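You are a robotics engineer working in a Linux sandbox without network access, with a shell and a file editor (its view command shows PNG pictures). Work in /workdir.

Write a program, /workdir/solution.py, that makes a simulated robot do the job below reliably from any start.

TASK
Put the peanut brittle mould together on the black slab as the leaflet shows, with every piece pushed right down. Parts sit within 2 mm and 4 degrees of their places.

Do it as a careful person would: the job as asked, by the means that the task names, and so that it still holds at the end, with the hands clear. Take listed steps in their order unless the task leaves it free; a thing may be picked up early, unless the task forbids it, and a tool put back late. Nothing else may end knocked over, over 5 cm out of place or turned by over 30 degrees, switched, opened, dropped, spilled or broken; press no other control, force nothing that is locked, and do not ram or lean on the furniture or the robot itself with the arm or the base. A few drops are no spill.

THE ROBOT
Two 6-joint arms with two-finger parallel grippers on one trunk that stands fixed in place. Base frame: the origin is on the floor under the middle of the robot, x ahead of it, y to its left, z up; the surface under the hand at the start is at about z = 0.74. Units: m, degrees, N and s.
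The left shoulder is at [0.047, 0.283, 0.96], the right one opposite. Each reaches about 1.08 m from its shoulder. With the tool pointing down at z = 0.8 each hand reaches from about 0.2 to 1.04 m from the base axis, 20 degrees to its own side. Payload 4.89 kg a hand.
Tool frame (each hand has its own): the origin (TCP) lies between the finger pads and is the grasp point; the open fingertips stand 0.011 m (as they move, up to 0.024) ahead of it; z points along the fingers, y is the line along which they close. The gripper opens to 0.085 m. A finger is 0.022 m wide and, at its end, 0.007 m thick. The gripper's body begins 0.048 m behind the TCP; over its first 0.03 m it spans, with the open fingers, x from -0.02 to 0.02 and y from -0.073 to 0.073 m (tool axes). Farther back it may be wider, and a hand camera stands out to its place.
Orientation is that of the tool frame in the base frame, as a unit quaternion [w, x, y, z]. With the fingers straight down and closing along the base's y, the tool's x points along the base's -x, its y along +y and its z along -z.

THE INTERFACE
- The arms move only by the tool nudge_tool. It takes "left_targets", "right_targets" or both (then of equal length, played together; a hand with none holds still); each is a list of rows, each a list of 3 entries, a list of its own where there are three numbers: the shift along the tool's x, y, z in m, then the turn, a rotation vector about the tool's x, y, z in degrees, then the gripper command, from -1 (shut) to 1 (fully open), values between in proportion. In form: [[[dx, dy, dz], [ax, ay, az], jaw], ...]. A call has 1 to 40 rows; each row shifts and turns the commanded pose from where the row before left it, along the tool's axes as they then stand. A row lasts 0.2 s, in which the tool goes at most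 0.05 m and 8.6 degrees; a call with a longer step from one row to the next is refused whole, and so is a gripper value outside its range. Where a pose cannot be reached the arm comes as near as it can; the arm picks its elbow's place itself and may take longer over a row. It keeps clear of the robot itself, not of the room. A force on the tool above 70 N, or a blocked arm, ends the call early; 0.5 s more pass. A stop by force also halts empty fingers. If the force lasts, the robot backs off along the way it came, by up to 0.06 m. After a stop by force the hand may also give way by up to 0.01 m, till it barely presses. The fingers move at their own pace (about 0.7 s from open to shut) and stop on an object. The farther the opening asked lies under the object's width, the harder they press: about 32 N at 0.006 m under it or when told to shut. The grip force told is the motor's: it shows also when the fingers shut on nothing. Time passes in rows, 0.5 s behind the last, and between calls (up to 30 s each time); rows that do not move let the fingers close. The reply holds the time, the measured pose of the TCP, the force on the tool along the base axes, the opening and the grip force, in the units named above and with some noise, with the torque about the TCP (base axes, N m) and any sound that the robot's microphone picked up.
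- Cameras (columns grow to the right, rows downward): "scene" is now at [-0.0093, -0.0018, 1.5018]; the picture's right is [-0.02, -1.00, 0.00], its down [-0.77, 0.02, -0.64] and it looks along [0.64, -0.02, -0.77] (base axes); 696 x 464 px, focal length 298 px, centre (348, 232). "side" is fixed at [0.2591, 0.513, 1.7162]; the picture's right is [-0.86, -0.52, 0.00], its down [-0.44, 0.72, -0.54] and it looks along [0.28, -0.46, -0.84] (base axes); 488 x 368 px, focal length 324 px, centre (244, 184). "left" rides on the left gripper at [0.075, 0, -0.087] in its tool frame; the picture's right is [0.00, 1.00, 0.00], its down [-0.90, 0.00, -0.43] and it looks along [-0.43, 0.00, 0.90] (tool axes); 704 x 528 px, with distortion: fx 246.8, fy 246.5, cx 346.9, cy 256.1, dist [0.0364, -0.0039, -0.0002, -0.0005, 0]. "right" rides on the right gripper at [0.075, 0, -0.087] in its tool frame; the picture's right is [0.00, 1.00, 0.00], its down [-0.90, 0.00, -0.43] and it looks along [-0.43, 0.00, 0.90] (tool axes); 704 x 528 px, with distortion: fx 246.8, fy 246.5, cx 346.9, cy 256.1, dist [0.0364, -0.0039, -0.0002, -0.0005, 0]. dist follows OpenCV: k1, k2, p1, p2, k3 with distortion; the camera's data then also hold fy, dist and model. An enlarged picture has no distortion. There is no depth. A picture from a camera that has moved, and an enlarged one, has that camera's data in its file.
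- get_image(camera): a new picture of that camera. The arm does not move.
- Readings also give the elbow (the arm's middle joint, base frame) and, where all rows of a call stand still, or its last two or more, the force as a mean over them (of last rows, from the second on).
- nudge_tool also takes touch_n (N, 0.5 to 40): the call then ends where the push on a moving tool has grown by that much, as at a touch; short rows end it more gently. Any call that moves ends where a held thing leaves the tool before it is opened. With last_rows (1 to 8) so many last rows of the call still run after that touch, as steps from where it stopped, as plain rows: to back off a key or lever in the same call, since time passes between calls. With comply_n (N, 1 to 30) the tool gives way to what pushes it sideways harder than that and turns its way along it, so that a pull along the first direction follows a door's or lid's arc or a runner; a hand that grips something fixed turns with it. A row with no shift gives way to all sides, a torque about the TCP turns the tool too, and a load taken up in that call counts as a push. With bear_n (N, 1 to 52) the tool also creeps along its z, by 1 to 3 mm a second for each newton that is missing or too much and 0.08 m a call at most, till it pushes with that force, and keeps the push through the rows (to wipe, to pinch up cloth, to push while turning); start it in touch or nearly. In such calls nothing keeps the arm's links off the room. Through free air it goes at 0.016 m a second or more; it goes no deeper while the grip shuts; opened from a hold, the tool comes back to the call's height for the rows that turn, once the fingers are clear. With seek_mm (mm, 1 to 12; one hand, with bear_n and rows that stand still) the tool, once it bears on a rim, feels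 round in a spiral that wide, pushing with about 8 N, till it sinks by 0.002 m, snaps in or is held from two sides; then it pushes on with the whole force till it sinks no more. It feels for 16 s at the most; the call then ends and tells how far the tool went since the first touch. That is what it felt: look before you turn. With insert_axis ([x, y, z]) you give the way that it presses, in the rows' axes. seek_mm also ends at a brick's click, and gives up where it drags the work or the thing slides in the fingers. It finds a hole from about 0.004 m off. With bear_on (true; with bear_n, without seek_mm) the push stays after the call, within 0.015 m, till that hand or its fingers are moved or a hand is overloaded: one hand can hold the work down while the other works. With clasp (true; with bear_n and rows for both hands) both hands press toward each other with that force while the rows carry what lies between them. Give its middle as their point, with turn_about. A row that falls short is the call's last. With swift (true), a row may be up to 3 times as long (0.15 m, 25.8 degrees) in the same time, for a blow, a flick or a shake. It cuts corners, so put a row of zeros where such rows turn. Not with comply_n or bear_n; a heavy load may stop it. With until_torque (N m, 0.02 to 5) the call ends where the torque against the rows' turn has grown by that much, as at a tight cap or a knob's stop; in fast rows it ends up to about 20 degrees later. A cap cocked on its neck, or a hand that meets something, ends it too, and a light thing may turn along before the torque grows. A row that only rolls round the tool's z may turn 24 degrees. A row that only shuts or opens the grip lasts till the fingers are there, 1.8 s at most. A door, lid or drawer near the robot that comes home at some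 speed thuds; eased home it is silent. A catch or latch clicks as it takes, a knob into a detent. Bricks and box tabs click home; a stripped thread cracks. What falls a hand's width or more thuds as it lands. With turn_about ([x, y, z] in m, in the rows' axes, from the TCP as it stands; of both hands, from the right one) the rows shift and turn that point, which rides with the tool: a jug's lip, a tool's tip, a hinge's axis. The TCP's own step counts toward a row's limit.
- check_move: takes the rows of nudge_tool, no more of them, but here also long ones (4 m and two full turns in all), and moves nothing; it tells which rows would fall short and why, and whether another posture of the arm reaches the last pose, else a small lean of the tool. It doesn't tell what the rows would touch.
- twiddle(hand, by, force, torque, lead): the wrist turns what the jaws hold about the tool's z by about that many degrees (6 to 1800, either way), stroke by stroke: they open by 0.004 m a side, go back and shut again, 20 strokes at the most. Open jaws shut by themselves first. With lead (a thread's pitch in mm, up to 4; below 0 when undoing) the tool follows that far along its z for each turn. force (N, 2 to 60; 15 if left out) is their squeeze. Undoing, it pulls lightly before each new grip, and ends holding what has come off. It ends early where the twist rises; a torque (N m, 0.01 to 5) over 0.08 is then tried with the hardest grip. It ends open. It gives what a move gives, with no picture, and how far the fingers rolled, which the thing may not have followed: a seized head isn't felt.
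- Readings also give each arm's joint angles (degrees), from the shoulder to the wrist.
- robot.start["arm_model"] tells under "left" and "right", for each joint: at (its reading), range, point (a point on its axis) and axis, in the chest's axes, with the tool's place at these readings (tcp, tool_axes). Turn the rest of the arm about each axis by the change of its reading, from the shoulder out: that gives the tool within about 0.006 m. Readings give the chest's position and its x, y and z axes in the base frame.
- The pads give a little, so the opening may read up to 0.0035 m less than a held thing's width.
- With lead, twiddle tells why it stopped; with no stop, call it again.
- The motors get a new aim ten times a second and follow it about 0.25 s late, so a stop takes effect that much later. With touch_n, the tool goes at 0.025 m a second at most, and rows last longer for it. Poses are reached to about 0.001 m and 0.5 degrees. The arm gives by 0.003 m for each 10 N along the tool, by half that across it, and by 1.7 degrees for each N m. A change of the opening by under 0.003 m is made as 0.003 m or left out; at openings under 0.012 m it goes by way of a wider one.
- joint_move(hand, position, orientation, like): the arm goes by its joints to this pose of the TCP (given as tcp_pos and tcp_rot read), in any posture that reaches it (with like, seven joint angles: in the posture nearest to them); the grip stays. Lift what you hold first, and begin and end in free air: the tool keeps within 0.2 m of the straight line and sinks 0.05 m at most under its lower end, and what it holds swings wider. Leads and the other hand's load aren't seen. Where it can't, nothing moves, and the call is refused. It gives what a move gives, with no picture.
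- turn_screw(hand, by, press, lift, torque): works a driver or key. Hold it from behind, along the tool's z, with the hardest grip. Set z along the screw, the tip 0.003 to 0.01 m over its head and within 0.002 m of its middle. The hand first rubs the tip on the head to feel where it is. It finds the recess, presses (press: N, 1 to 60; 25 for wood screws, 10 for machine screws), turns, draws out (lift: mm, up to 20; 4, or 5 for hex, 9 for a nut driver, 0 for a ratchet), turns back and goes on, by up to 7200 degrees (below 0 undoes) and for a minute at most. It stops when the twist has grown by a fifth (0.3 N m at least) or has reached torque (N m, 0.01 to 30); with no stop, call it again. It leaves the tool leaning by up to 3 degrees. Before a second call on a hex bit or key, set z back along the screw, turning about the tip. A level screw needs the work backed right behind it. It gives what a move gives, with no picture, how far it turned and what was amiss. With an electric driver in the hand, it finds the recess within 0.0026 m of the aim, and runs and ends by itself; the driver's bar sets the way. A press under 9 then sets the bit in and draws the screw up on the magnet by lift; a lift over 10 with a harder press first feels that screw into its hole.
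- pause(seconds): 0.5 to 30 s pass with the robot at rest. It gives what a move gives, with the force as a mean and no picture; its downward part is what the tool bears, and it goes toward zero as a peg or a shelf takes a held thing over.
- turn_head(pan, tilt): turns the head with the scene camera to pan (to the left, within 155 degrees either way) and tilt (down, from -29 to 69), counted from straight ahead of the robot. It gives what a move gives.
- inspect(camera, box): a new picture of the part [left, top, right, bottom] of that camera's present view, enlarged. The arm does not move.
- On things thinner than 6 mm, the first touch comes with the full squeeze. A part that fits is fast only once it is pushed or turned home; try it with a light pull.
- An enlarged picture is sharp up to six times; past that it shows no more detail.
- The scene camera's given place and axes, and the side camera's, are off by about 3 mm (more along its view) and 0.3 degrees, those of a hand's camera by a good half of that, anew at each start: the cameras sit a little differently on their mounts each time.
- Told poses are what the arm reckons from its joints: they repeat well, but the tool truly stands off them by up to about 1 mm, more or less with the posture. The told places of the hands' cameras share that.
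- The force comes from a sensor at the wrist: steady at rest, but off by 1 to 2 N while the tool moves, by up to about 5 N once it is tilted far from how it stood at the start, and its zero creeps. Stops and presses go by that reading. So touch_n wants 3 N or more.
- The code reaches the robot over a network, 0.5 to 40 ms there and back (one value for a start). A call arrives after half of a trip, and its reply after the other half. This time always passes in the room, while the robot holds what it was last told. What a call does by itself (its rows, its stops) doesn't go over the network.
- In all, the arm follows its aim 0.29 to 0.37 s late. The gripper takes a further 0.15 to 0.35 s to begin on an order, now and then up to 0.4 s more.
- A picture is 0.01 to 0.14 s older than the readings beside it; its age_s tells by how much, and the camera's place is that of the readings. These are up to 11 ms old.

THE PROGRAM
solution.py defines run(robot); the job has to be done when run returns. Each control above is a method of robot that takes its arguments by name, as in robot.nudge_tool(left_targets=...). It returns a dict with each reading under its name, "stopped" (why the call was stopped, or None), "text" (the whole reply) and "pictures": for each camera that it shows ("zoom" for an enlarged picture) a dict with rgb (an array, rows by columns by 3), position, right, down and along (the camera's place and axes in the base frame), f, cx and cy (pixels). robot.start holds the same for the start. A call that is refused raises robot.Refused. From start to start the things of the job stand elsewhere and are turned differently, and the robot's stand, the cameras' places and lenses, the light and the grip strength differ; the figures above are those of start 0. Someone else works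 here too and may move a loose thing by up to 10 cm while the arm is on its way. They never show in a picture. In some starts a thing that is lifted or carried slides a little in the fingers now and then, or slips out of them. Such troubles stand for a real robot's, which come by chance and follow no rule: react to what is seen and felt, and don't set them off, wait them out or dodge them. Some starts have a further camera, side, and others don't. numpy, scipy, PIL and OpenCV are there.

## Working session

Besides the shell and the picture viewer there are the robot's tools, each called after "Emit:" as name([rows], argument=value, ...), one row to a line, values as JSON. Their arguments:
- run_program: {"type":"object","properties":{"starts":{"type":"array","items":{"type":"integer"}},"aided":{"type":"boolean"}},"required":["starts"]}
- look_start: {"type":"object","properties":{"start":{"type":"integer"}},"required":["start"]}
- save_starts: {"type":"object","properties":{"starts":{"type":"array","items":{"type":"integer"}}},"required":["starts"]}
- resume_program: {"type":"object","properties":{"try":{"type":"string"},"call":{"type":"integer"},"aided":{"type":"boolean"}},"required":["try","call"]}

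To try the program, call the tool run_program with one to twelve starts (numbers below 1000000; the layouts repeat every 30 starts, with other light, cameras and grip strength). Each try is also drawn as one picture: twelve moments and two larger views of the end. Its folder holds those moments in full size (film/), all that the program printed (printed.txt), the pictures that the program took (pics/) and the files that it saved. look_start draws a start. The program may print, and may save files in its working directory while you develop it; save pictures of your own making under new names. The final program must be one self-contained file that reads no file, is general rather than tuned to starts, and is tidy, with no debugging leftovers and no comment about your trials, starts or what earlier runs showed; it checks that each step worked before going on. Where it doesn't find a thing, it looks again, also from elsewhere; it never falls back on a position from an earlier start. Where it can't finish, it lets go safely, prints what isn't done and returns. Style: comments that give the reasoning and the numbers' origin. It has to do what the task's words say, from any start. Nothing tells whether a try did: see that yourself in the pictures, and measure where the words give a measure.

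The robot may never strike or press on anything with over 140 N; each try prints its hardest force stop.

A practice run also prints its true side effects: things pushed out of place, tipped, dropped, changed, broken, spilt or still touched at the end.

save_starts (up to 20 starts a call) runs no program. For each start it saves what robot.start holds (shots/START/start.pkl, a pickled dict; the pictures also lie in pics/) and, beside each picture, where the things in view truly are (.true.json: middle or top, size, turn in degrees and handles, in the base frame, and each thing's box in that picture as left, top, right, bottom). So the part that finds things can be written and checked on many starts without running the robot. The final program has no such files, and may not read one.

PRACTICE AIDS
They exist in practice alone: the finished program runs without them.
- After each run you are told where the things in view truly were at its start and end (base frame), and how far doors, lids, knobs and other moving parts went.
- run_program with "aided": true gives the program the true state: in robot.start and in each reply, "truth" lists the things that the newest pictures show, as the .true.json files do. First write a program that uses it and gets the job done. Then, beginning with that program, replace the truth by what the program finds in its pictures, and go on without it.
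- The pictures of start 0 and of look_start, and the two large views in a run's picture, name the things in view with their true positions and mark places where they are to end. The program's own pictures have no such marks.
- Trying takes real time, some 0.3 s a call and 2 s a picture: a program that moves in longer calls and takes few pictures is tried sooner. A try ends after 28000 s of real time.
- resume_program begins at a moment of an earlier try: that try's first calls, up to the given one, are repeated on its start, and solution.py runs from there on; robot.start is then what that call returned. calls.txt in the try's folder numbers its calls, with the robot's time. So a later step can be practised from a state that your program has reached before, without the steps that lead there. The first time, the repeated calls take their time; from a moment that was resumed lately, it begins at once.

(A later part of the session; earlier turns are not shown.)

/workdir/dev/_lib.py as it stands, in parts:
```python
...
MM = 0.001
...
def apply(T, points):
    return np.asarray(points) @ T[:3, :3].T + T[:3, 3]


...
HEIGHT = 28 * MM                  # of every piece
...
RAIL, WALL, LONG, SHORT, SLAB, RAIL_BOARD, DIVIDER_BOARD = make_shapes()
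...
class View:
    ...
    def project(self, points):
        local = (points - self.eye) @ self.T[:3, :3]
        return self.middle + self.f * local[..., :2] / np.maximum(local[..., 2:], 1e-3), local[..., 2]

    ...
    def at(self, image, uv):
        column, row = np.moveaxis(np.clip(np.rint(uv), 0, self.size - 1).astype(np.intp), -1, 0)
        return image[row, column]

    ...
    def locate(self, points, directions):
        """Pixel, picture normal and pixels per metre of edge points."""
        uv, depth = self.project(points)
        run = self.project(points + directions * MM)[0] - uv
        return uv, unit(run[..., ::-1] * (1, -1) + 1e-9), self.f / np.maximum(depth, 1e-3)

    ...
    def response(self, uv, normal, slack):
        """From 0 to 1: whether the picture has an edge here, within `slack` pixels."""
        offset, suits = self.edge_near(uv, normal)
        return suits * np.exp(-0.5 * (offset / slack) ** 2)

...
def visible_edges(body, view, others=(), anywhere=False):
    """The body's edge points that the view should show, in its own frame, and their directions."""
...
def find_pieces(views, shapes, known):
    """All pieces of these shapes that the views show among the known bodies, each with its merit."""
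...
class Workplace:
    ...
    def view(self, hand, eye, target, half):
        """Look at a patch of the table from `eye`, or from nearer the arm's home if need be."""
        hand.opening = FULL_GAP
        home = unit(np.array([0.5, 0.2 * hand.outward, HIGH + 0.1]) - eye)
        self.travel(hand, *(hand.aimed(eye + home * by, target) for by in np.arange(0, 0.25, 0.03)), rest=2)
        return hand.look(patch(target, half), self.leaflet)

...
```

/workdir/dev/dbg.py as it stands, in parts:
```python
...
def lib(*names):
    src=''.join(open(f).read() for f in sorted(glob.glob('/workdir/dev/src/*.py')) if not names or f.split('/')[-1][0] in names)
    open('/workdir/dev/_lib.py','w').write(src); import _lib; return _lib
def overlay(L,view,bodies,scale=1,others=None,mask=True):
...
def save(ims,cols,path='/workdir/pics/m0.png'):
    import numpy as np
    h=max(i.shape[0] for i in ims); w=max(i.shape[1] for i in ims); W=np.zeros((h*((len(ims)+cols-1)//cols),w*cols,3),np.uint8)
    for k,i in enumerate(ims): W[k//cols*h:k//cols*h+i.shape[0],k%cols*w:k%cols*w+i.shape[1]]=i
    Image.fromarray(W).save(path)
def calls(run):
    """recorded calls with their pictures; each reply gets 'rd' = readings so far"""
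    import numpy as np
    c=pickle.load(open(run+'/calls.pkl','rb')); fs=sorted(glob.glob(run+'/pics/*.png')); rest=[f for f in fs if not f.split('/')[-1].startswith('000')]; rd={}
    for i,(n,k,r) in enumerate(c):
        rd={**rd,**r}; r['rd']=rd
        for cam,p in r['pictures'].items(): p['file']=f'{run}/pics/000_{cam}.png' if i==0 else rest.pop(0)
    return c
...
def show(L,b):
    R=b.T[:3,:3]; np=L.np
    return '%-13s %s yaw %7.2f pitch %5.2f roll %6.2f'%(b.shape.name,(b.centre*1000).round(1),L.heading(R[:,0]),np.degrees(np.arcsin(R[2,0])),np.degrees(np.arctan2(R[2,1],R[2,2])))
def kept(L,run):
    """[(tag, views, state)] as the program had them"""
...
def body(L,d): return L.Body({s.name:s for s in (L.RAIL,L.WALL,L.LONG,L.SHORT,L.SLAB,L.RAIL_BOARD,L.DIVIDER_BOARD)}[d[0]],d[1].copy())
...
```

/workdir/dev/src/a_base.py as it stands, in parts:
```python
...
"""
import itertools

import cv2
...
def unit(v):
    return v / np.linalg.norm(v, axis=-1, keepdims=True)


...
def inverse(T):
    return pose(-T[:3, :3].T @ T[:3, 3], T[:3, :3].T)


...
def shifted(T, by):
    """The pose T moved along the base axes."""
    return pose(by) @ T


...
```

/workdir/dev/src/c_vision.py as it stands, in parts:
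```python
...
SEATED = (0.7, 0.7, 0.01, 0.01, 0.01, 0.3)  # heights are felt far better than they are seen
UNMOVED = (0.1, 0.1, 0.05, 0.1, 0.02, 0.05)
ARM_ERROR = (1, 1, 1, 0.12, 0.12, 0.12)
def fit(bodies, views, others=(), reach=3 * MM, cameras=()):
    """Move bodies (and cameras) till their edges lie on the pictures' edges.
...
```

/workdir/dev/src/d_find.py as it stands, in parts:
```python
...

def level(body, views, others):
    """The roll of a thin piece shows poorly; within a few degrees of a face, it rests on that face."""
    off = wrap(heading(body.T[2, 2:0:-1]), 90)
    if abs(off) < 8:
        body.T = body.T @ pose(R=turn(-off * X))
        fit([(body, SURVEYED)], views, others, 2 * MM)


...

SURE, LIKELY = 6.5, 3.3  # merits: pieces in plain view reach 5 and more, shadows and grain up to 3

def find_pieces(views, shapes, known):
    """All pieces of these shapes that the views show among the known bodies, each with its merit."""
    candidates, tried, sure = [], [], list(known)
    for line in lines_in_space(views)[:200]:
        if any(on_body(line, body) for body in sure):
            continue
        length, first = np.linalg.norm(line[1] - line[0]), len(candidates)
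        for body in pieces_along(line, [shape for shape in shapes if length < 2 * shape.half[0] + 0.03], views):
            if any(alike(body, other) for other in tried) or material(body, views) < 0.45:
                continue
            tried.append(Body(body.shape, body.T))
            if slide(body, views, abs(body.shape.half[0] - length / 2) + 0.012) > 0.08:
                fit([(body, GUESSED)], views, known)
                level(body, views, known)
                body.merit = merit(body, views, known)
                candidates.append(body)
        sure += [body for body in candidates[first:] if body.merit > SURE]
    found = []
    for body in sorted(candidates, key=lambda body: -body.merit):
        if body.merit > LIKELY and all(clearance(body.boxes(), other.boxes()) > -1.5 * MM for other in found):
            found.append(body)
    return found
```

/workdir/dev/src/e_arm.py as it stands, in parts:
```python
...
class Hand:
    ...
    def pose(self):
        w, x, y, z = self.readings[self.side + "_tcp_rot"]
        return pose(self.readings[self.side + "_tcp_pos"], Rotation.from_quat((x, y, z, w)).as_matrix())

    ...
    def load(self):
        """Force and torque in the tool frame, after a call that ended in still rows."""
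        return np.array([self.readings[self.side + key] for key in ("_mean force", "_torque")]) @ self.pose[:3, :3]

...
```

```bash
cd /workdir; cat dev/t15.py dev/t16.py dev/dbg.py dev/mont.py dev/embed.py dev/x_one.py; cat dev/util.py
```

```text
"""t15.py RUN CALL.. : line-up pictures with the in-hand model before and after the fit"""
from dbg import *; L=lib(); from _lib import *
import builtins; L.log=lambda *a,**k:None
ims=[]
for run,call in zip(sys.argv[1::2],sys.argv[2::2]):
    for tag,make,st,n in kept(L,'/workdir/runs/'+run):
        if tag=='line_up' and n==int(call):
            v,=make(); h=[h for h in st['hands'].values() if h['held']][0]
            p=body(L,h['held']); p.T=h['pose']@h['grip']; print(h['grip'].round(3))
            ims.append(overlay(L,v,[p],mask=False))
            slide(p,[v],6*MM); T=p.T; print((inverse(h['pose']@h['grip'])@p.T)[:3,3]/MM)
            fit([(p,(2,0.7,1.5,0.05,0.3,0.3))],[v],reach=1.5*MM); ims.append(overlay(L,v,[p],mask=False))
save(ims,2)
"""restore a job snapshot offline: from t16 import *; job=get(run,call)"""
from dbg import *
import subprocess,importlib
src=''.join(open(f).read() for f in sorted(glob.glob('/workdir/dev/src/*.py')))+open('/workdir/dev/hook.py').read()
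open('/workdir/dev/_full.py','w').write(src)
import _full as L
from _full import *
L.log=lambda *a,**k:print(*a,**k)
def get(run,call):
    return restore(pickle.load(open(f'/workdir/runs/{run}/snap.pkl','rb'))[call],None)
import pickle,glob,json,time,sys
from PIL import Image
sys.path.insert(0,'/workdir/dev')
from util import load
def lib(*names):
    src=''.join(open(f).read() for f in sorted(glob.glob('/workdir/dev/src/*.py')) if not names or f.split('/')[-1][0] in names)
    open('/workdir/dev/_lib.py','w').write(src); import _lib; return _lib
def overlay(L,view,bodies,scale=1,others=None,mask=True):
    np,cv2=L.np,L.cv2
    im=view.rgb.clip(0,255).astype(np.uint8)
    im=cv2.resize(im,None,fx=scale,fy=scale,interpolation=cv2.INTER_CUBIC)
    if mask:
        cs,_=cv2.findContours(cv2.resize(view.free,None,fx=scale,fy=scale,interpolation=0),cv2.RETR_LIST,cv2.CHAIN_APPROX_SIMPLE); cv2.drawContours(im,cs,-1,(0,128,255),1)
    for b in bodies:
        p,d=L.visible_edges(b,view,bodies if others is None else others)
        uv,n,sc=view.locate(L.apply(b.T,p),d@b.T[:3,:3].T); r=view.response(uv,n,np.hypot(.35e-3*sc,.7))
        for q,k in zip((uv+.5)*scale-.5,r):
            x,y=int(round(q[0])),int(round(q[1])); im[max(y-(scale>1),0):y+1,max(x-(scale>1),0):x+1]=(0,255,0) if k>.35 else (255,0,255)
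    return im
def save(ims,cols,path='/workdir/pics/m0.png'):
    import numpy as np
    h=max(i.shape[0] for i in ims); w=max(i.shape[1] for i in ims); W=np.zeros((h*((len(ims)+cols-1)//cols),w*cols,3),np.uint8)
    for k,i in enumerate(ims): W[k//cols*h:k//cols*h+i.shape[0],k%cols*w:k%cols*w+i.shape[1]]=i
    Image.fromarray(W).save(path)
def calls(run):
    """recorded calls with their pictures; each reply gets 'rd' = readings so far"""
    import numpy as np
    c=pickle.load(open(run+'/calls.pkl','rb')); fs=sorted(glob.glob(run+'/pics/*.png')); rest=[f for f in fs if not f.split('/')[-1].startswith('000')]; rd={}
    for i,(n,k,r) in enumerate(c):
        rd={**rd,**r}; r['rd']=rd
        for cam,p in r['pictures'].items(): p['file']=f'{run}/pics/000_{cam}.png' if i==0 else rest.pop(0)
    return c
def pic(p):
    import numpy as np
    return {**p,'rgb':np.array(Image.open(p['file']).convert('RGB'))}
def show(L,b):
    R=b.T[:3,:3]; np=L.np
    return '%-13s %s yaw %7.2f pitch %5.2f roll %6.2f'%(b.shape.name,(b.centre*1000).round(1),L.heading(R[:,0]),np.degrees(np.arcsin(R[2,0])),np.degrees(np.arctan2(R[2,1],R[2,2])))
def kept(L,run):
    """[(tag, views, state)] as the program had them"""
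    c=calls(run); out=[]
    for k in pickle.load(open(run+'/keep.pkl','rb')):
        def make(more=(),k=k):
            vs=[]
            for n,T,hid,*cast in k["views"]:
                p=pic(next(iter(c[n][2]['pictures'].values())))
                vs.append(L.View(p,L.inverse(L.camera_pose(p))@T,hid+list(more),*cast))
            return vs
        out.append((k['tag'],make,k['state'],k['call']))
    return out
def body(L,d): return L.Body({s.name:s for s in (L.RAIL,L.WALL,L.LONG,L.SHORT,L.SLAB,L.RAIL_BOARD,L.DIVIDER_BOARD)}[d[0]],d[1].copy())
def truth(s):
    out={}
    for f in sorted(glob.glob(f'/workdir/shots/{s%30}/pics/*.true.json')):
        for t in json.load(open(f))['things']: out[(t['name'],tuple(t['centre']))]=t
    return list(out.values())
import sys
from PIL import Image
out=sys.argv[1]; cols=int(sys.argv[2]); sc=float(sys.argv[3]); fs=sys.argv[4:]
ims=[Image.open(f).convert('RGB') for f in fs]
ims=[i.resize((int(i.width*sc),int(i.height*sc)),Image.LANCZOS) for i in ims]
w=max(i.width for i in ims); h=max(i.height for i in ims)
W=Image.new('RGB',(w*cols,h*((len(ims)+cols-1)//cols)))
for k,i in enumerate(ims): W.paste(i,((k%cols)*w,(k//cols)*h))
W.save(out)
"""embed.py RUN CALL -> x_state.py with STATE (job snapshot) and START (readings so far)"""
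import sys,pickle,base64,os,zlib
run='/workdir/runs/'+sys.argv[1]; n=int(sys.argv[2]); rd={}
for _,_,r in pickle.load(open(run+'/calls.pkl','rb'))[:n+1]: rd={**rd,**r,'pictures':{**r['pictures'],**rd.get('pictures',{})}}
st=pickle.load(open(run+'/snap.pkl','rb'))[n] if os.path.exists(run+'/snap.pkl') else b''
enc=lambda b:'zlib.decompress(base64.b64decode(%r))'%base64.b64encode(zlib.compress(b))
open('/workdir/dev/x_state.py','w').write('\nimport base64,zlib,pickle\nSTATE=%s\nSTART=pickle.loads(%s)\n'%(enc(st),enc(pickle.dumps(rd))))

def run(robot):
    job=restore(STATE,robot); job.readings.update(robot.start)
    try:
        for _ in range(COUNT): job.install(job.next_seat())
    except Trouble as t: log('TROUBLE',t)
import json,numpy as np,cv2
from PIL import Image
def load(p):
    d=json.load(open(p[:-4]+'.json')); d['rgb']=np.array(Image.open(p).convert('RGB'))
    for k in('position','right','down','along'): d[k]=np.array(d[k])
    return d
def proj(d,X):
    q=np.asarray(X)-d['position']; z=q@d['along']; x=q@d['right']/z; y=q@d['down']/z
    if 'dist' in d:
        k1,k2,p1,p2,k3=d['dist']; r=x*x+y*y; s=1+k1*r+k2*r*r
        x,y=x*s+2*p1*x*y+p2*(r+2*x*x),y*s+p1*(r+2*y*y)+2*p2*x*y
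    return np.stack([d['cx']+d['f']*x,d['cy']+d.get('fy',d['f'])*y],-1)
def rect(d,o,a,b,ra,rb,ppm,grid=10):
    A=np.arange(ra[0],ra[1],1/ppm); B=np.arange(rb[1],rb[0],-1/ppm)
    X=np.array(o)+A[None,:,None]*np.array(a)/1000+B[:,None,None]*np.array(b)/1000
    uv=(proj(d,X)-0.5).astype(np.float32)
    im=cv2.remap(d['rgb'],uv[...,0],uv[...,1],cv2.INTER_CUBIC)
    if grid:
      for t in range(int(np.ceil(ra[0])),int(ra[1])):
        x=int(round((t-ra[0])*ppm))
        if t%grid==0: cv2.line(im,(x,0),(x,14),(0,255,255),1); cv2.putText(im,str(t),(x+2,24),0,0.35,(0,0,255),1)
        elif ppm>=5: cv2.line(im,(x,0),(x,5),(0,255,255),1)
    return im
def edges(prof,x,thr):
    g=np.linalg.norm(np.gradient(cv2.GaussianBlur(prof.astype(np.float32)[None],(0,0),2)[0],axis=0),axis=1)
    return [(round(float(x[i]),2),int(g[i]*10)) for i in range(1,len(g)-1) if g[i]>thr and g[i]>=g[i-1] and g[i]>g[i+1]]
```

```bash
cd /workdir/dev; python3 t15.py 039_start2 86 039_start2 126 036_start11 118 | grep -v '^ *\[\[\|^ \['; python3 -c "
from PIL import Image
i=Image.open('/workdir/pics/m0.png'); print(i.size)"
```

```text
[-3.61665312  0.          0.        ]
[-4.36557707  0.          0.        ]
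[-3.69090654  0.          0.        ]
(1408, 1575)
```

View /workdir/pics/m0.png

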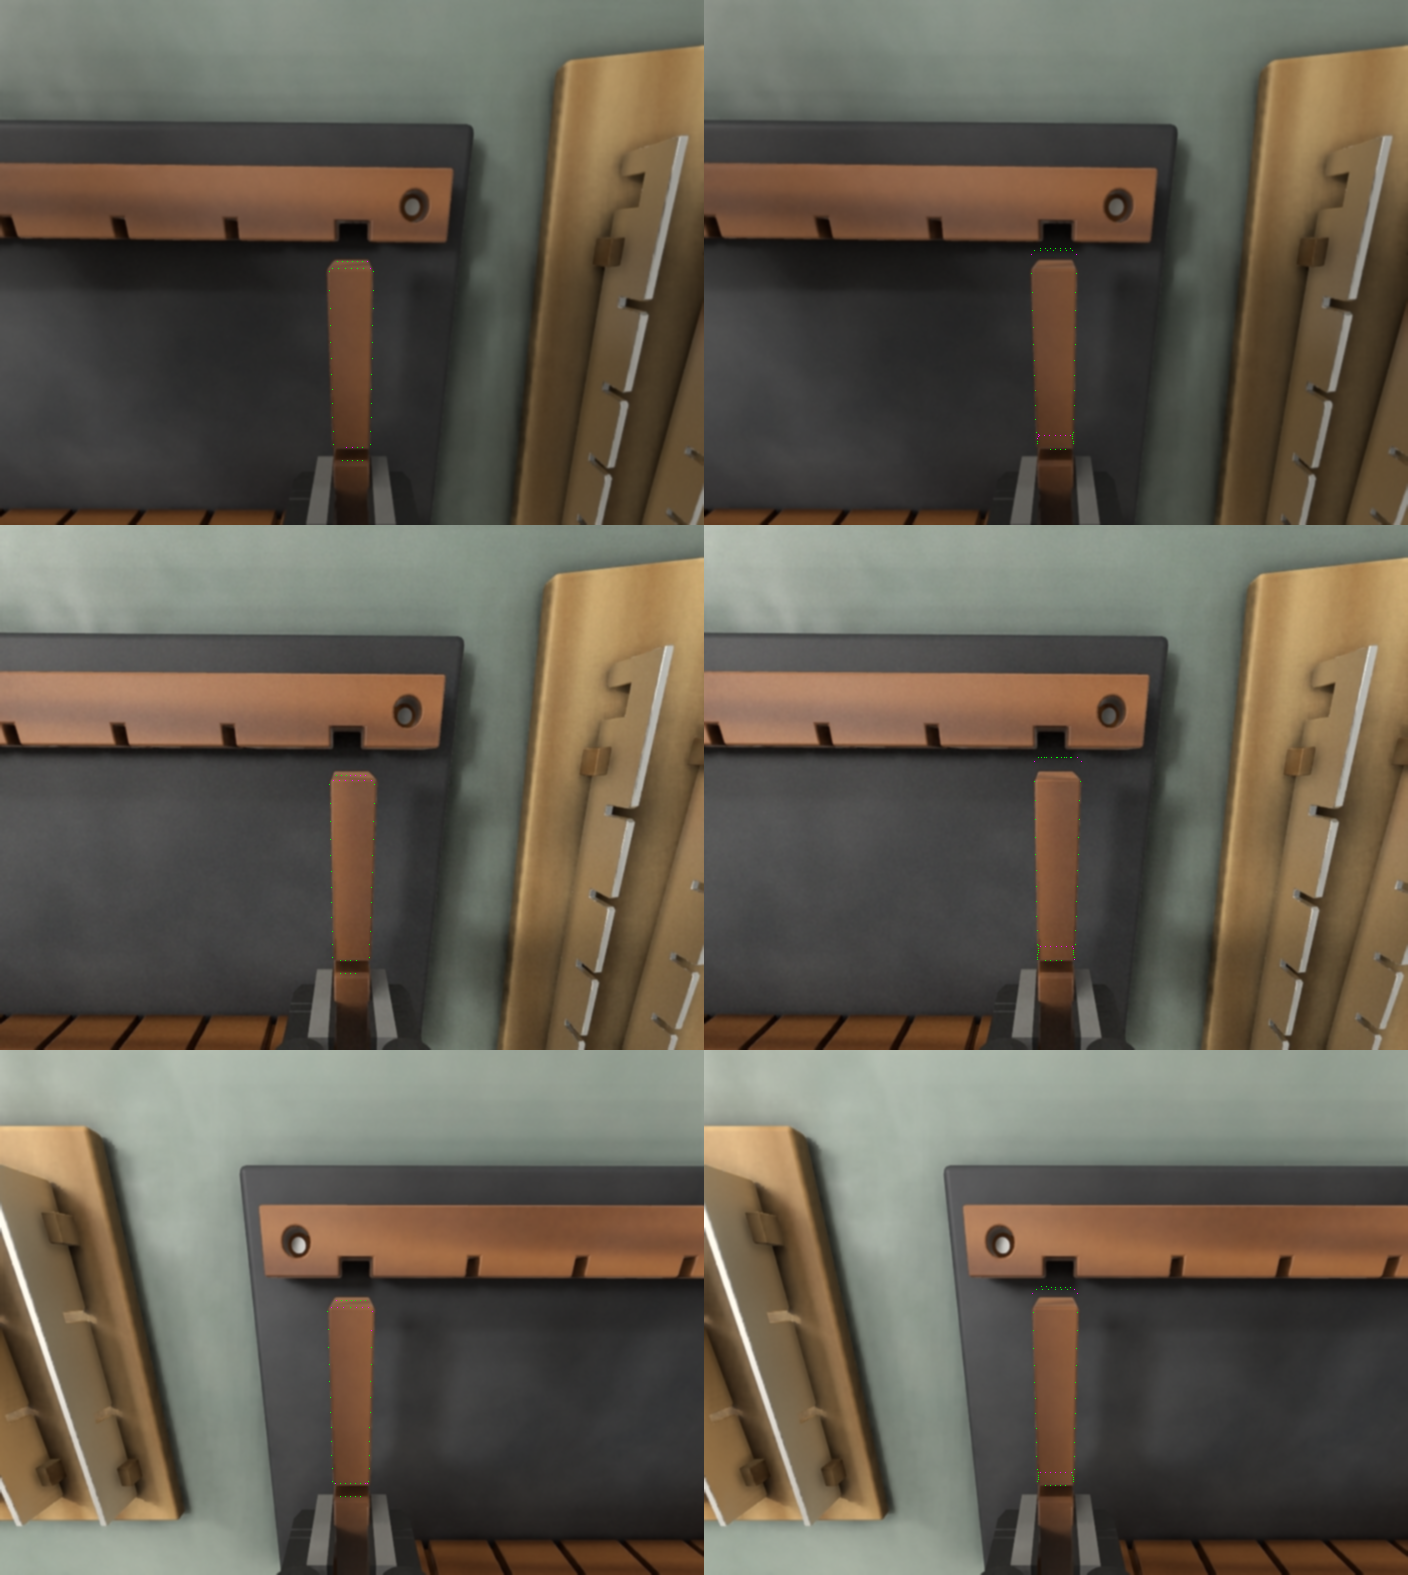

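```bash
cd /workdir/dev; cat > t17.py <<'E'
"""t17.py : lengthwise in-hand estimate over all stored line-ups, with wrong priors"""
from dbg import *; L=lib(); from _lib import *
L.log=lambda *a,**k:None
import os
if not os.path.exists('/tmp/lu.pkl'):
    data=[]
    for run in sorted(glob.glob('/workdir/runs/03[169]_*')):
        for tag,make,st,n in kept(L,run):
            if tag=='line_up':
                v,=make(); h=[h for h in st['hands'].values() if h['held']][0]
                data.append((run[-11:],n,v,h['held'],h['pose'],h['grip']))
    pickle.dump(data,open('/tmp/lu.pkl','wb'))
data=pickle.load(open('/tmp/lu.pkl','rb'))
def slide2(body,view,reach,c,prior):
    s=view.edge_strength; slope2=0.032**2*s/(1-s+1e-9); st=slope2/(slope2+c*c)
    shifts=np.arange(-reach,reach+1e-9,0.25*MM)
    point,direction=visible_edges(body,view,anywhere=True); k=np.abs(direction[:,0])<0.9
    point,direction=apply(body.T,point[k]),direction[k]@body.T[:3,:3].T
    normal,uv=view.locate(point,direction)[1],view.project(point+shifts[:,None,None]*body.T[:3,0])[0]
    old=view.edge_strength; view.edge_strength=st
    score=(view.response(uv,normal,1.5)*(view.at(view.free,uv)>0)).sum(1)-prior*np.abs(shifts)/MM
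    view.edge_strength=old
    return shifts[score.argmax()]/MM,score.max()
for run,n,v,held,P,G in data:
    p=body(L,held); end=G[0,3]+p.shape.half[0]
    out=[]
    for c in (0.032,0.08,0.15):
        r=[]
        for e in (0,-3.5,3.5):
            p.T=P@G@pose(e*MM*X); d,sc=slide2(p,v,6*MM,c,0.03); r.append(d+e)
        out.append('%5.1f %5.1f %5.1f (%4.1f)'%(*r,sc))
    print(run,'%3d'%n,p.shape.name[:5],'%3d'%(end/MM),' | '.join(out))
E
python3 t17.py | sort -k3,3 -s | awk '{print}' | cut -c1-110
```

```text
/031_start0  76 end w  68  -0.2  -0.2  -0.2 (14.7) |  -0.2  -0.2  -0.2 (12.0) |  -0.2  -0.2  -0.2 ( 8.8)
/031_start0  97 end w  68   0.5   0.5   0.5 (13.6) |   0.5   0.5   0.5 (11.0) |   0.5   0.5   0.5 ( 7.9)
/031_start1  76 end w  67  -0.2  -0.2  -0.2 (16.0) |  -0.2  -0.2  -0.2 (12.9) |  -0.2  -0.2  -0.2 ( 9.4)
/031_start1 109 end w  68  -6.0  -6.0   0.0 (14.8) |  -6.0  -6.0   0.0 (11.4) |   0.0   0.0   0.0 ( 7.6)
036_start11  78 end w  68  -0.5  -0.5  -0.5 (12.7) |  -0.5  -0.5  -0.5 ( 9.9) |  -0.5  -0.5  -0.5 ( 7.0)
036_start11 118 end w  68  -3.7  -3.7   0.0 (12.2) |  -3.7  -3.7  -1.0 ( 8.2) |  -3.7  -3.7  -1.0 ( 5.9)
036_start11 178 end w  68  -1.7  -1.7  -1.7 ( 8.1) |  -1.7  -1.7  -1.7 ( 7.3) |  -1.7  -1.7  -1.7 ( 5.6)
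036_start11 211 end w  70  -0.7  -0.7  -0.7 (16.6) |  -1.5  -1.5  -1.5 (13.4) |  -1.5  -1.5  -1.5 ( 8.9)
/036_start2  78 end w  68  -4.0  -4.0  -0.5 (13.9) |  -0.5  -0.5  -0.5 (11.0) |  -0.5  -0.5  -0.5 ( 7.9)
/036_start2 117 end w  68  -4.0  -4.0  -0.2 (14.6) |  -0.2  -4.0  -0.2 (11.7) |  -0.2  -0.2  -0.2 ( 8.2)
/036_start2 436 end w  68  -0.5  -0.5  -0.5 (11.1) |  -0.5  -0.5  -0.5 ( 7.0) |  -0.7  -0.7  -0.7 ( 4.6)
/036_start4  89 end w  68  -0.2  -0.2  -0.2 (16.3) |  -0.2  -0.2  -0.2 (13.2) |  -0.2  -0.2  -0.2 (10.1)
/036_start4 116 end w  68   0.0   0.0  -0.2 (15.4) |  -0.2  -0.2  -0.2 (12.7) |  -0.2  -0.2  -0.2 ( 9.6)
039_start11  99 end w  68  -0.5  -0.5  -0.5 (13.9) |  -0.5  -0.5  -0.5 (11.3) |  -0.5  -0.5  -0.5 ( 8.2)
039_start11 120 end w  68  -0.2  -0.2  -0.2 (16.1) |   0.0   0.0   0.0 (12.6) |   0.0   0.0   0.0 ( 8.7)
039_start11 199 end w  68  -4.2  -4.2  -0.5 (11.8) |  -4.2  -4.2  -0.2 ( 8.0) |  -4.2  -4.2  -2.2 ( 5.7)
/039_start2  86 end w  68  -3.7  -3.7  -0.5 (12.5) |  -0.5  -9.5  -0.5 (10.0) |  -0.5  -9.5  -0.5 ( 7.4)
/039_start2 126 end w  68  -4.5  -4.5  -0.7 (13.3) |  -4.5  -4.5  -1.0 (10.2) |  -1.0  -1.0  -1.0 ( 7.3)
/039_start2 156 end w  73  -1.0  -1.0  -1.0 (15.5) |  -1.0  -1.0  -1.0 (12.2) |  -1.0  -1.2  -1.0 ( 7.8)
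/039_start3  98 end w  68  -1.0  -1.0  -1.0 (13.4) |  -1.0  -1.0  -1.0 ( 9.9) |  -1.0  -1.0  -1.0 ( 6.6)
/039_start3 149 end w  68   0.8  -7.5   0.8 (11.8) |  -0.2  -7.5  -0.2 ( 9.3) |  -0.2  -0.5  -0.2 ( 7.1)
/039_start4  94 end w  68  -0.5  -0.5  -0.5 (16.3) |  -0.5  -0.5  -0.5 (13.5) |  -0.5  -0.5  -0.5 (10.4)
/039_start4 161 end w  68   0.3   0.3   0.3 (16.6) |   0.3   0.3   0.3 (13.8) |   0.3   0.3   0.3 (10.5)
/039_start5  84 end w  68  -0.5  -9.5  -0.5 (12.8) |  -0.5  -9.5  -0.5 (10.1) |  -0.5  -0.5  -0.5 ( 7.4)
/039_start5 134 end w  68   0.8   0.8   0.8 (15.0) |   0.5   0.5   0.5 (12.2) |   0.5   0.5   0.5 ( 8.9)
/039_start6  84 end w  69  -0.2  -0.2  -0.2 (17.1) |  -0.2  -0.2  -0.2 (14.2) |  -0.2  -0.2  -0.2 (10.5)
/039_start6 133 end w  67  -0.2  -0.2  -0.2 (15.3) |  -0.2  -0.2  -0.2 (12.4) |   0.0  -0.2   0.0 ( 9.4)
/031_start0 151 long  111  -4.0  -3.7  -1.5 ( 7.6) |  -4.0  -4.0  -2.5 ( 4.9) |  -4.0  -5.7  -2.5 ( 2.4)
/031_start0 190 long   95   0.5   0.5   0.5 ( 2.8) |   0.5   0.5   0.5 ( 2.3) |   0.5   0.5   0.5 ( 1.6)
/031_start1 131 long   94  -1.2  -1.2  -1.2 ( 1.5) |  -1.2  -1.2  -1.2 ( 1.0) |  -1.0  -1.0  -1.0 ( 0.7)
/031_start1 153 long   94   0.5   0.5   0.5 ( 2.4) |   0.5   0.5   0.5 ( 1.8) |   0.5   0.5   0.5 ( 1.2)
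/036_start2 196 long   94   0.8   0.8   0.8 ( 2.1) |   0.8   0.8   0.8 ( 1.4) |   0.8   0.8   0.8 ( 0.9)
/036_start2 218 long   94   0.3   0.3   9.5 ( 3.2) |   0.3   0.3   0.3 ( 2.8) |   0.3   0.3   0.3 ( 2.3)
/036_start4 180 long   93  -0.7  -0.7  -0.7 ( 1.8) |  -0.7  -0.7  -0.7 ( 1.7) |  -0.7  -0.7  -0.7 ( 1.4)
/036_start4 206 long   94   1.0   1.0   1.0 ( 2.1) |   1.0   1.0   1.0 ( 1.7) |   1.0   1.0   1.0 ( 1.2)
039_start11 287 long   94   0.3   0.3   0.3 ( 2.0) |   0.0   0.0   0.0 ( 1.5) |   0.0   0.0   0.0 ( 1.2)
039_start11 320 long   93  -2.0  -2.0  -2.0 ( 1.7) |  -2.0  -2.0  -2.0 ( 1.3) |  -1.0  -1.0  -1.0 ( 1.0)
/039_start3 247 long   94   2.0  -9.5   2.0 ( 1.7) |   2.0  -9.5   2.0 ( 1.4) |   2.0   2.0   2.0 ( 1.1)
/039_start3 292 long   93   0.0  -9.5   0.3 ( 1.7) |   0.3  -9.5   1.5 ( 1.1) |   1.5  -9.5   1.5 ( 0.9)
/039_start3 302 long   92   0.0  -3.5   3.5 (-0.0) |   0.0  -3.5   3.5 (-0.0) |   0.0  -3.5   3.5 (-0.0)
/039_start4 246 long   94   0.8   0.8   0.8 ( 2.1) |  -0.7  -0.7  -0.7 ( 1.6) |  -0.7  -0.7  -0.7 ( 1.3)
/039_start4 280 long   93   1.5   1.5   1.5 ( 2.6) |   1.5   1.5   1.5 ( 2.1) |   1.5   1.5   1.5 ( 1.3)
/039_start5 218 long   93  -0.7  -0.7  -0.7 ( 1.9) |   0.5   0.5   0.5 ( 1.2) |   0.5   0.5   0.5 ( 1.0)
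/039_start5 247 long   94  -0.7  -0.7  -0.7 ( 1.5) |  -0.7  -0.7  -0.7 ( 1.2) |  -0.7  -0.7  -0.7 ( 0.9)
/039_start6 202 long   93   0.8   0.8   0.8 ( 2.5) |   0.8   0.8   0.8 ( 2.0) |   0.8   0.8   0.8 ( 1.4)
/039_start6 294 long   94   1.5   1.5   1.5 ( 1.0) |   1.5   1.5   3.0 ( 0.5) |   1.3   1.3   3.0 ( 0.2)
/039_start6 329 long   94   0.5   0.5   0.5 ( 1.4) |   0.5   0.5   0.5 ( 0.8) |   0.5   0.5   0.5 ( 0.3)
/031_start0  33 rail 138  -1.2  -1.2  -1.2 (20.5) |  -1.2  -1.2  -1.2 (17.0) |  -1.2  -1.2  -1.2 (11.8)
/031_start0  54 rail 138   1.5   1.5   1.5 (19.0) |   1.5   1.5   1.5 (16.4) |   1.5   1.5   1.5 (12.4)
/031_start1  33 rail 138  -0.7  -0.7  -0.7 (20.3) |  -0.7  -0.7  -0.7 (16.5) |  -0.7  -0.7  -0.7 (11.1)
/031_start1  54 rail 138   0.8   0.8   0.8 (20.8) |   0.8   0.8   0.8 (17.0) |   0.8   0.8   0.8 (11.7)
036_start11  33 rail 138   1.0   1.0   1.0 (22.3) |   1.0   1.0   1.0 (18.8) |   1.0   1.0   1.0 (13.5)
036_start11  55 rail 138   1.0   1.3   1.0 (11.1) |   1.0   1.0   1.0 ( 8.2) |   1.0   1.3   1.0 ( 5.5)
/036_start2  33 rail 137  -1.0  -1.0  -1.0 (19.5) |  -1.0  -1.0  -1.0 (16.0) |  -1.0  -1.0  -1.0 (11.2)
/036_start2  55 rail 137   0.5   0.5   0.5 (17.7) |   0.5   0.5   0.5 (13.1) |   0.5   0.5   0.5 ( 8.4)
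/036_start3  33 rail 138   1.3   1.3   1.3 (16.6) |   1.3   1.3   1.3 (13.0) |   1.3   1.3   1.3 ( 8.3)
/036_start3  59 rail 138  -1.2  -1.2  -1.2 (20.1) |  -1.2  -1.2  -1.2 (16.3) |  -1.2  -1.2  -1.2 (11.1)
/036_start4  33 rail 137  -1.0  -1.0  -1.0 (21.4) |  -1.0  -1.0  -1.0 (17.5) |  -1.0  -1.0  -1.0 (12.2)
/036_start4  67 rail 138  -0.7  -0.7  -0.7 (16.5) |  -0.7  -0.7  -0.7 (13.8) |  -0.7  -0.7  -0.7 (10.0)
039_start11  46 rail 137   2.0   2.0   2.0 (10.7) |   2.0   2.0   2.0 ( 9.1) |   2.0   2.0   2.0 ( 6.5)
039_start11  73 rail 138   0.0   0.3   0.0 (16.8) |   0.0   0.3   0.3 (12.5) |   0.3   0.3   0.3 ( 8.5)
/039_start2  33 rail 137  -0.5  -0.5  -0.5 (18.7) |  -0.5  -0.5  -0.5 (16.2) |  -0.5  -0.5  -0.5 (11.9)
/039_start2  60 rail 137   0.0   0.0   0.0 (13.9) |   0.0   0.0   0.0 (10.9) |   0.0   0.0   0.0 ( 7.7)
/039_start3  33 rail 138   0.5   0.5   0.5 (10.2) |   0.5   0.5   0.5 ( 6.8) |  -0.5  -0.5  -0.7 ( 4.6)
/039_start3  58 rail 137  -1.5  -1.5  -1.5 (17.7) |  -1.5  -1.5  -1.5 (14.0) |  -1.5  -1.5  -1.5 ( 9.4)
/039_start4  33 rail 138  -1.0  -1.0  -1.0 (20.0) |  -1.0  -1.0  -1.0 (16.9) |  -1.0  -1.0  -1.0 (12.2)
/039_start4  69 rail 137  -1.0  -0.7  -1.0 (15.5) |  -0.7  -0.7  -0.7 (12.0) |  -0.7  -0.7  -0.7 ( 8.6)
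/039_start5  33 rail 138  -0.7  -0.7  -0.7 (19.0) |  -0.7  -0.7  -0.7 (15.5) |  -0.7  -0.7  -0.7 (10.5)
/039_start5  58 rail 137  -0.5  -0.2  -0.5 (14.5) |  -0.2  -0.2  -0.2 (11.2) |  -0.2  -0.2  -0.2 ( 7.5)
/039_start6  33 rail 138   0.5   0.5   0.5 (17.8) |   0.5   0.5   0.5 (14.4) |   0.5   0.5   0.5 ( 9.8)
/039_start6  58 rail 138   0.8   0.8   0.8 (16.5) |   0.8   0.8   0.8 (13.1) |   0.8   0.8   0.8 ( 9.0)
/031_start0 212 short  68   0.0   0.0   0.0 ( 9.8) |   0.0   0.0   0.0 ( 9.0) |   0.0   0.0   0.0 ( 7.3)
/031_start0 258 short  68  -0.5  -0.5  -0.5 (11.8) |  -0.5  -0.5  -0.5 (11.0) |  -0.5  -0.5  -0.5 ( 9.0)
/031_start0 280 short  68   0.0   0.0   0.0 (11.7) |   0.0   0.0   0.0 (10.8) |   0.0   0.0   0.0 ( 8.9)
/031_start0 302 short  69  -0.5  -0.5  -0.5 (12.5) |  -0.5  -0.5  -0.5 (11.5) |  -0.5  -0.5  -0.5 ( 9.4)
/031_start0 334 short  68  -0.2  -0.2  -0.2 (11.7) |  -0.2  -0.2  -0.2 (10.7) |  -0.2  -0.2  -0.2 ( 8.6)
/031_start1 175 short  68  -4.0  -4.0   0.0 (11.2) |  -6.0  -6.0  -1.0 ( 8.8) |  -6.0  -6.0  -1.0 ( 5.6)
/031_start1 204 short  67  -4.0  -4.0  -0.7 (10.8) |  -0.7  -0.7  -0.7 ( 8.9) |  -0.7  -0.7  -0.7 ( 5.9)
/031_start1 248 short  68  -3.0  -3.0   0.0 ( 3.4) |   0.0   0.0   0.0 ( 2.6) |   0.0   0.0   0.0 ( 2.0)
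/031_start1 289 short  71  -1.5  -3.5  -1.5 ( 5.8) |  -3.5  -3.5   4.8 ( 4.2) |  -3.5  -3.5   4.8 ( 2.8)
/031_start1 324 short  68  -3.5  -3.5  -1.2 (10.7) |  -1.2  -1.2  -1.2 ( 8.4) |  -1.2  -1.2  -1.2 ( 5.3)
/031_start1 369 short  69   0.5   0.5   0.5 ( 6.3) |   0.5   0.5   0.5 ( 5.9) |   0.5   0.5   0.5 ( 5.0)
/031_start1 391 short  68  -0.7  -0.7  -0.7 (10.8) |  -0.7  -0.7  -0.7 ( 8.9) |  -0.7  -0.7  -0.7 ( 5.9)
/031_start1 431 short  68  -5.0  -5.0  -1.2 (10.3) |  -1.2  -1.2  -1.2 ( 8.9) |  -1.2  -1.2  -1.2 ( 6.4)
/036_start2 241 short  69   0.0  -4.5   0.0 ( 9.9) |   0.0   0.0   0.0 ( 9.3) |   0.0   0.0   0.0 ( 7.9)
/036_start2 281 short  68   0.0   0.0   0.0 (10.7) |   0.0   0.0   0.0 (10.0) |   0.0   0.0   0.0 ( 8.6)
/036_start2 333 short  67   0.0   0.0   0.0 (10.0) |   0.0   0.0   0.0 ( 9.4) |   0.0   0.0   0.0 ( 7.9)
/036_start2 357 short  68  -0.5  -0.5  -0.5 (12.1) |  -0.5  -0.5  -0.5 (11.4) |  -0.5  -0.5  -0.5 (10.0)
039_start11 358 short  68   1.8  -0.2   1.8 (14.5) |   1.8   1.8   1.8 ( 8.6) |   1.8   1.8   1.8 ( 4.3)
039_start11 387 short  68  -0.2  -0.2  -0.2 ( 9.1) |   2.0  -0.2   2.0 ( 5.8) |   2.0  -0.2   2.0 ( 3.3)
039_start11 442 short  68   0.0   0.0   0.0 ( 7.0) |   0.0   0.0   0.0 ( 4.7) |   0.0   0.0   0.0 ( 2.9)
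/039_start4 310 short  68   1.5   0.0   1.5 ( 2.4) |   0.0   0.0   0.0 ( 2.0) |   0.0   0.0   0.0 ( 1.7)
/039_start4 339 short  68  -0.2  -0.2  -0.2 ( 8.1) |  -0.2  -0.2  -0.2 ( 7.7) |  -0.2  -0.2  -0.2 ( 6.6)
/039_start4 366 short  68   0.0   0.0   0.0 ( 3.0) |   0.0   0.0   0.0 ( 2.9) |   0.0   0.0   0.0 ( 2.5)
/039_start4 391 short  68   0.0   0.0   0.0 ( 4.3) |   0.0   0.0   0.0 ( 4.1) |   0.0   0.0   0.0 ( 3.4)
/039_start4 416 short  68  -0.5  -0.5  -0.5 ( 9.4) |  -0.5  -0.5  -0.5 ( 9.0) |  -0.5  -0.5  -0.5 ( 8.0)
/039_start5 292 short  68  -0.5  -0.5  -0.5 (12.1) |  -0.5  -0.5  -0.5 (11.2) |  -0.5  -0.5  -0.5 ( 9.3)
/039_start5 318 short  68  -0.5  -0.5  -0.5 (11.9) |  -0.5  -0.5  -0.5 (11.1) |  -0.5  -0.5  -0.5 ( 9.2)
/039_start5 349 short  68  -1.2  -1.2  -1.2 (12.1) |  -1.2  -1.2  -1.2 (11.3) |  -1.2  -1.2  -1.2 ( 9.3)
/039_start5 384 short  69   0.0   0.0   0.0 (10.7) |   0.0   0.0   0.0 ( 9.9) |   0.0   0.0   0.0 ( 8.2)
/039_start5 409 short  68   0.5   0.5   0.5 (10.6) |   0.5   0.5   0.5 ( 9.8) |   0.5   0.5   0.5 ( 8.0)
```

```bash
cd /workdir/dev; cat > t18.py <<'E'
from dbg import *; L=lib(); from _lib import *
data=pickle.load(open('/tmp/lu.pkl','rb')); ims=[]
for run,n,v,held,P,G in sorted(data,key=lambda d:d[3][0]):
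    p=body(L,held)
    if p.shape is RAIL: continue
    s=np.sign(G[0,0]); hx=p.shape.half[0]
    a=np.arange(14,-18,-0.25)*MM; b=np.arange(-9,9,0.25)*MM
    pts=np.stack(np.broadcast_arrays(s*(hx+a[:,None]),b[None],HEIGHT/2),-1)
    uv=v.project(apply(P@G,pts))[0].astype(np.float32)
    im=cv2.remap(v.rgb,uv,None,cv2.INTER_LINEAR).clip(0,255).astype(np.uint8)
    im[56,:6]=(0,255,0); im[56,-6:]=(0,255,0); cv2.putText(im,'%s.%d'%(run.split('start')[1],n),(0,124),0,0.33,(255,255,0),1)
    ims.append(np.pad(im,((1,1),(1,1),(0,0))))
save(ims,16)
E
python3 t18.py
```

```text
(no output)
```

View /workdir/pics/m0.png

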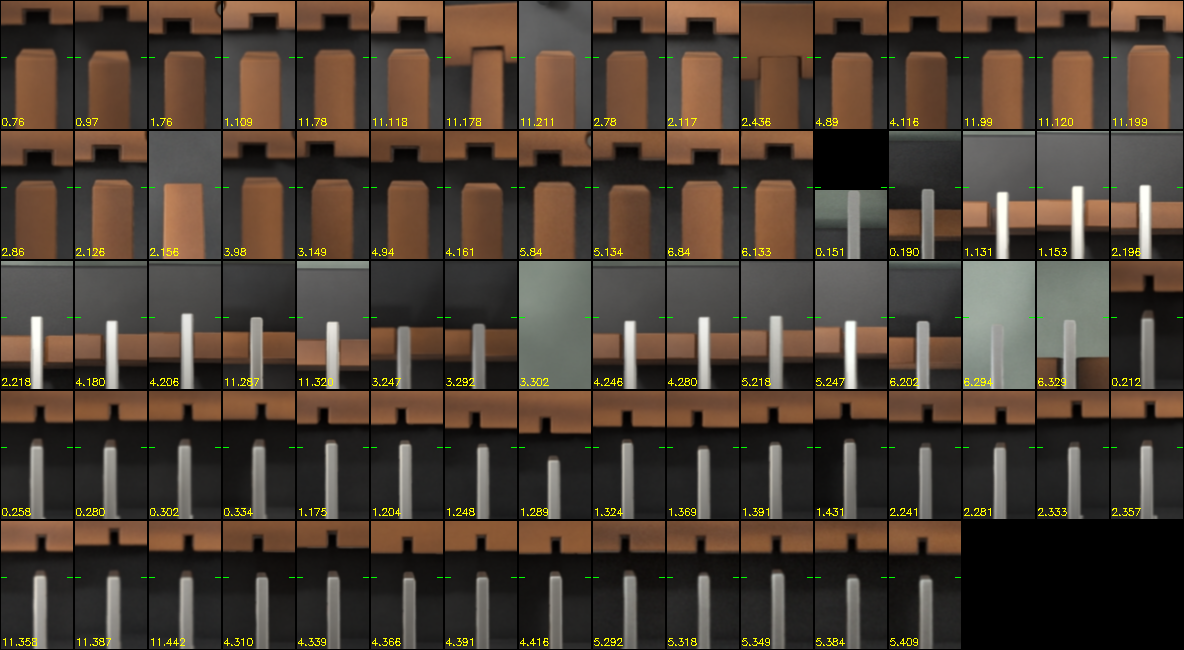

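```bash
cd /workdir/dev; python3 - <<'E'
import re
def sub(f,a,b):
    s=open(f).read(); assert s.count(a)==1,(f,a,s.count(a)); open(f,'w').write(s.replace(a,b))
sub('src/a_base.py','import itertools\n','import copy\nimport itertools\n')
sub('src/c_vision.py','UNMOVED = (0.1, 0.1, 0.05, 0.1, 0.02, 0.05)','UNMOVED = (0.1, 0.1, 0.001, 0.001, 0.001, 0.05)')
sub('src/d_find.py','''def level(body, views, others):''','''def slide_to_end(piece, view):
    """Shift a held piece lengthwise till its end under the camera is where the picture darkens most."""
    out = np.sign(apply(inverse(piece.T), view.eye)[0]) * piece.T[:3, 0]
    shifts = np.arange(-7, 7.1, 0.25)[:, None] * MM * out
    # A wooden end face is as bright as the top, so there the edge that seems farthest out counts.
    edges = piece.centre + piece.shape.half[0] * out + np.outer((1, -1)[:1 + piece.shape.wooden], piece.T[:3, 2] * HEIGHT / 2)
    edge = max(edges, key=lambda edge: unit(edge - view.eye) @ out)
    # In red, wood stands out from the slab; in blue, steel from both.
    light = view.at(view.rgb, view.project(edge + shifts)[0])[:, 0 if piece.shape.wooden else 2]
    fall = light[:-4] - light[4:]
    if fall.max() > 0.15 * light[0]:
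        piece.T = shifted(piece.T, shifts[2 + fall.argmax()])


def level(body, views, others):''')
sub('src/d_find.py','''SURE, LIKELY = 6.5''','''def unexplained(view, known):
    """The view without the known bodies' edges: two dividers side by side outline a third, lying flat."""
    taken = np.zeros_like(view.free)
    for body in known:
        point, direction = visible_edges(body, view, known)
        strokes = view.project(apply(body.T, point[:, None] + direction[:, None] * [[-2 * MM], [2 * MM]]))[0]
        cv2.polylines(taken, strokes.round().astype(np.int32), False, 1, 2)
    rest = copy.copy(view)
    rest.edge_strength = view.edge_strength * (view.at(taken, view.edge_at) == 0)
    return rest


SURE, LIKELY = 6.5''')
sub('src/d_find.py','''    candidates, tried, sure = [], [], list(known)
''','''    candidates, tried, sure = [], [], list(known)
    views = [unexplained(view, known) for view in views]
''')
E
cat > t17.py <<'E'
"""t17.py : lengthwise in-hand estimate over all stored line-ups, with wrong priors"""
from dbg import *; L=lib(); from _lib import *
data=pickle.load(open('/tmp/lu.pkl','rb')); res={}
for run,n,v,held,P,G in data:
    p=body(L,held); end=G[0,3]+p.shape.half[0]
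    if end>0.1: continue
    r=[]
    for e in (0,-3.5,3.5):
        p.T=P@G@pose(e*MM*X); fit([(p,(0.1,0.7,1.5,0.05,0.3,0.3))],[v],reach=1.5*MM); slide_to_end(p,v); r.append((inverse(P)@p.T-G)[0,3]/MM)
    res.setdefault(p.shape.name,[]).append('%s.%d:%.1f'%(run.split('start')[1],n,r[0])+('' if np.ptp(r)<0.7 else '!%.1f,%.1f'%tuple(r[1:])))
for k,v in res.items(): print(k,*v)
E
python3 t17.py; cat t5.py t10.py | head -60
```

```text
end wall 0.76:0.1 0.97:-0.3 1.76:0.3 1.109:0.3 11.78:0.3 11.118:1.0 11.178:0.3 11.211:0.8 2.78:0.5 2.117:0.0 2.436:-0.0!3.5,-3.5 4.89:0.0 4.116:0.3 11.99:0.0 11.120:0.0 11.199:2.3 2.86:0.2 2.126:1.0 2.156:1.0 3.98:1.3 3.149:0.5 4.94:0.3 4.161:-0.3 5.84:0.5 5.134:-0.6 6.84:0.1 6.133:0.0
long divider 0.190:-0.3 1.131:-1.2 1.153:0.3 2.196:0.5 2.218:0.0 4.180:-0.7 4.206:0.8 11.287:0.3 11.320:-1.3 3.247:-2.3 3.292:-1.5 3.302:0.0!3.5,-3.5 4.246:-0.7 4.280:0.0 5.218:0.0 5.247:-1.0 6.202:-1.0 6.294:-0.0!3.5,-3.5 6.329:-0.5
short divider 0.212:-0.0 0.258:0.5 0.280:0.0 0.302:0.5 0.334:0.3 1.175:1.2 1.204:1.0 1.248:0.3 1.289:-3.3 1.324:1.2 1.369:-0.3 1.391:1.0 1.431:1.3 2.241:0.0 2.281:0.0 2.333:0.3 2.357:0.5 11.358:0.5 11.387:0.3 11.442:0.0 4.310:0.3 4.339:0.3 4.366:0.0 4.391:0.3 4.416:0.5 5.292:0.5 5.318:0.8 5.349:1.0 5.384:-0.0 5.409:-0.3
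from dbg import *; L=lib(); from _lib import *
names={'rail':'grooved rail'}
for run in sys.argv[1:]:
  s=int(run.split('start')[1]); tr=truth(s)
  for tag,mk,st,n in kept(L,'/workdir/runs/'+run):
    if tag.startswith('survey'):
        vs=mk([st['room'][1]]); t=time.time(); slab=body(L,st['slab'])
        bd=find_plate(vs[0],RAIL_BOARD if 'left' in tag else DIVIDER_BOARD,yellowness,slab.centre[:2]+(0,.35 if 'left' in tag else -.35),(.3,.3))
        fit([(bd,(10,10,.01,.001,.001,3))],vs,reach=12*MM)
        c=find_pieces(vs,[RAIL,WALL,LONG,SHORT],[slab,bd]); print(s,tag,np.round(support(bd,vs),2),round(time.time()-t,1))
        for b in c:
            e=min((np.linalg.norm(b.centre-t['centre'])*1000,t['tilt']) for t in tr if t['name']==names.get(b.shape.name,b.shape.name))
            print('%6.1f'%b.merit,show(L,b),np.round([*support(b,vs,[slab,bd]+c),material(b,vs)],2),'err %.1f tilt %d'%e)
from dbg import *; L=lib(); from _lib import *
run,side,a,b=sys.argv[1:5]
c=pickle.load(open(f'/workdir/runs/{run}/calls.pkl','rb'))
for i in range(int(a),int(b)+1):
    n,k,r=c[i]
    if side+'_tcp_pos' not in r: print(i,n); continue
    w,x,y,z=r[side+'_tcp_rot']; R=Rotation.from_quat((x,y,z,w)).as_matrix()
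    print(i,r['time_s'],len(k.get(side+'_targets',[])),k.get('touch_n'),(np.array(r[side+'_tcp_pos'])*1000).round(1),'F',(R.T@r[side+'_wrist_force']).round(1),'T',(R.T@r[side+'_torque']).round(2),r[side+'_finger_gap'],r[side+'_grasp_force'],(r['stopped'] or '')[:150],[l for l in r['text'].splitlines() if 'sound' in l or 'heard' in l])
```

```bash
cd /workdir/dev; cat > t19.py <<'E'
"""t19.py RUN CALL.. : repeat stored surveys; every piece found with its distance to the truth (aided runs)"""
from dbg import *; L=lib(); from _lib import *
L.log=lambda *a,**k:None
run='/workdir/runs/'+sys.argv[1]; C=pickle.load(open(run+'/calls.pkl','rb')); ims=[]
for tag,make,st,n in kept(L,run):
    if tag=='survey' and (str(n) in sys.argv[2:] or len(sys.argv)==2):
        vs=make(); known=[body(L,d) for d in [st['slab'],*st['boards'],*st['seated'].values()]]
        T=[t for i in range(n-5,n+1) for t in C[i][2].get('truth',[])]
        t0=time.time(); found=find_pieces(vs,[RAIL,WALL,LONG,SHORT],known); print(n,'%.1fs'%(time.time()-t0))
        for b in found:
            e=min([np.linalg.norm(b.centre-t['centre'])*1000 for t in T if t['name'].endswith(b.shape.name)] or [-1])
            print('  %5.1f'%b.merit,show(L,b),'err %.1f'%e)
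        ims+=[overlay(L,v,found,others=known+found) for v in vs[:2]]
save(ims[:4],2)
E
python3 t19.py 039_start11 479 498 552 571; grep -n "found" ../runs/031_start*/log.txt | awk -F'[][]' '$2>40' | cut -c1-140
```

```text
479 6.5s
    4.9 short divider [ 624.7 -201.9  765.5] yaw    0.03 pitch  0.25 roll  -0.44 err 1.5
    4.3 short divider [ 634.8 -222.6  758.7] yaw   -0.10 pitch -0.04 roll  65.52 err 1.8
498 1.1s
552 1.1s
571 1.5s
../runs/031_start0/log.txt:70:[125]    found long divider  [649.  256.2 763.5] yaw  178.54 pitch -0.33 roll   2.97 7.1
../runs/031_start0/log.txt:71:[125]    found long divider  [696.3  76.8 769. ] yaw   92.38 pitch -0.04 roll -24.06 5.3
../runs/031_start0/log.txt:72:[125]    found long divider  [661.8 427.1 762.7] yaw  178.56 pitch -0.34 roll -15.31 5.1
../runs/031_start0/log.txt:79:[141]    found long divider  [648.  255.4 763.4] yaw  178.62 pitch  0.02 roll  -0.53 8.6
../runs/031_start0/log.txt:80:[141]    found long divider  [690.6  55.2 769.9] yaw   92.42 pitch  0.19 roll  -2.69 4.3
../runs/031_start0/log.txt:81:[141]    found long divider  [701.9  90.9 771.7] yaw   92.11 pitch -2.49 roll  -0.81 3.9
```

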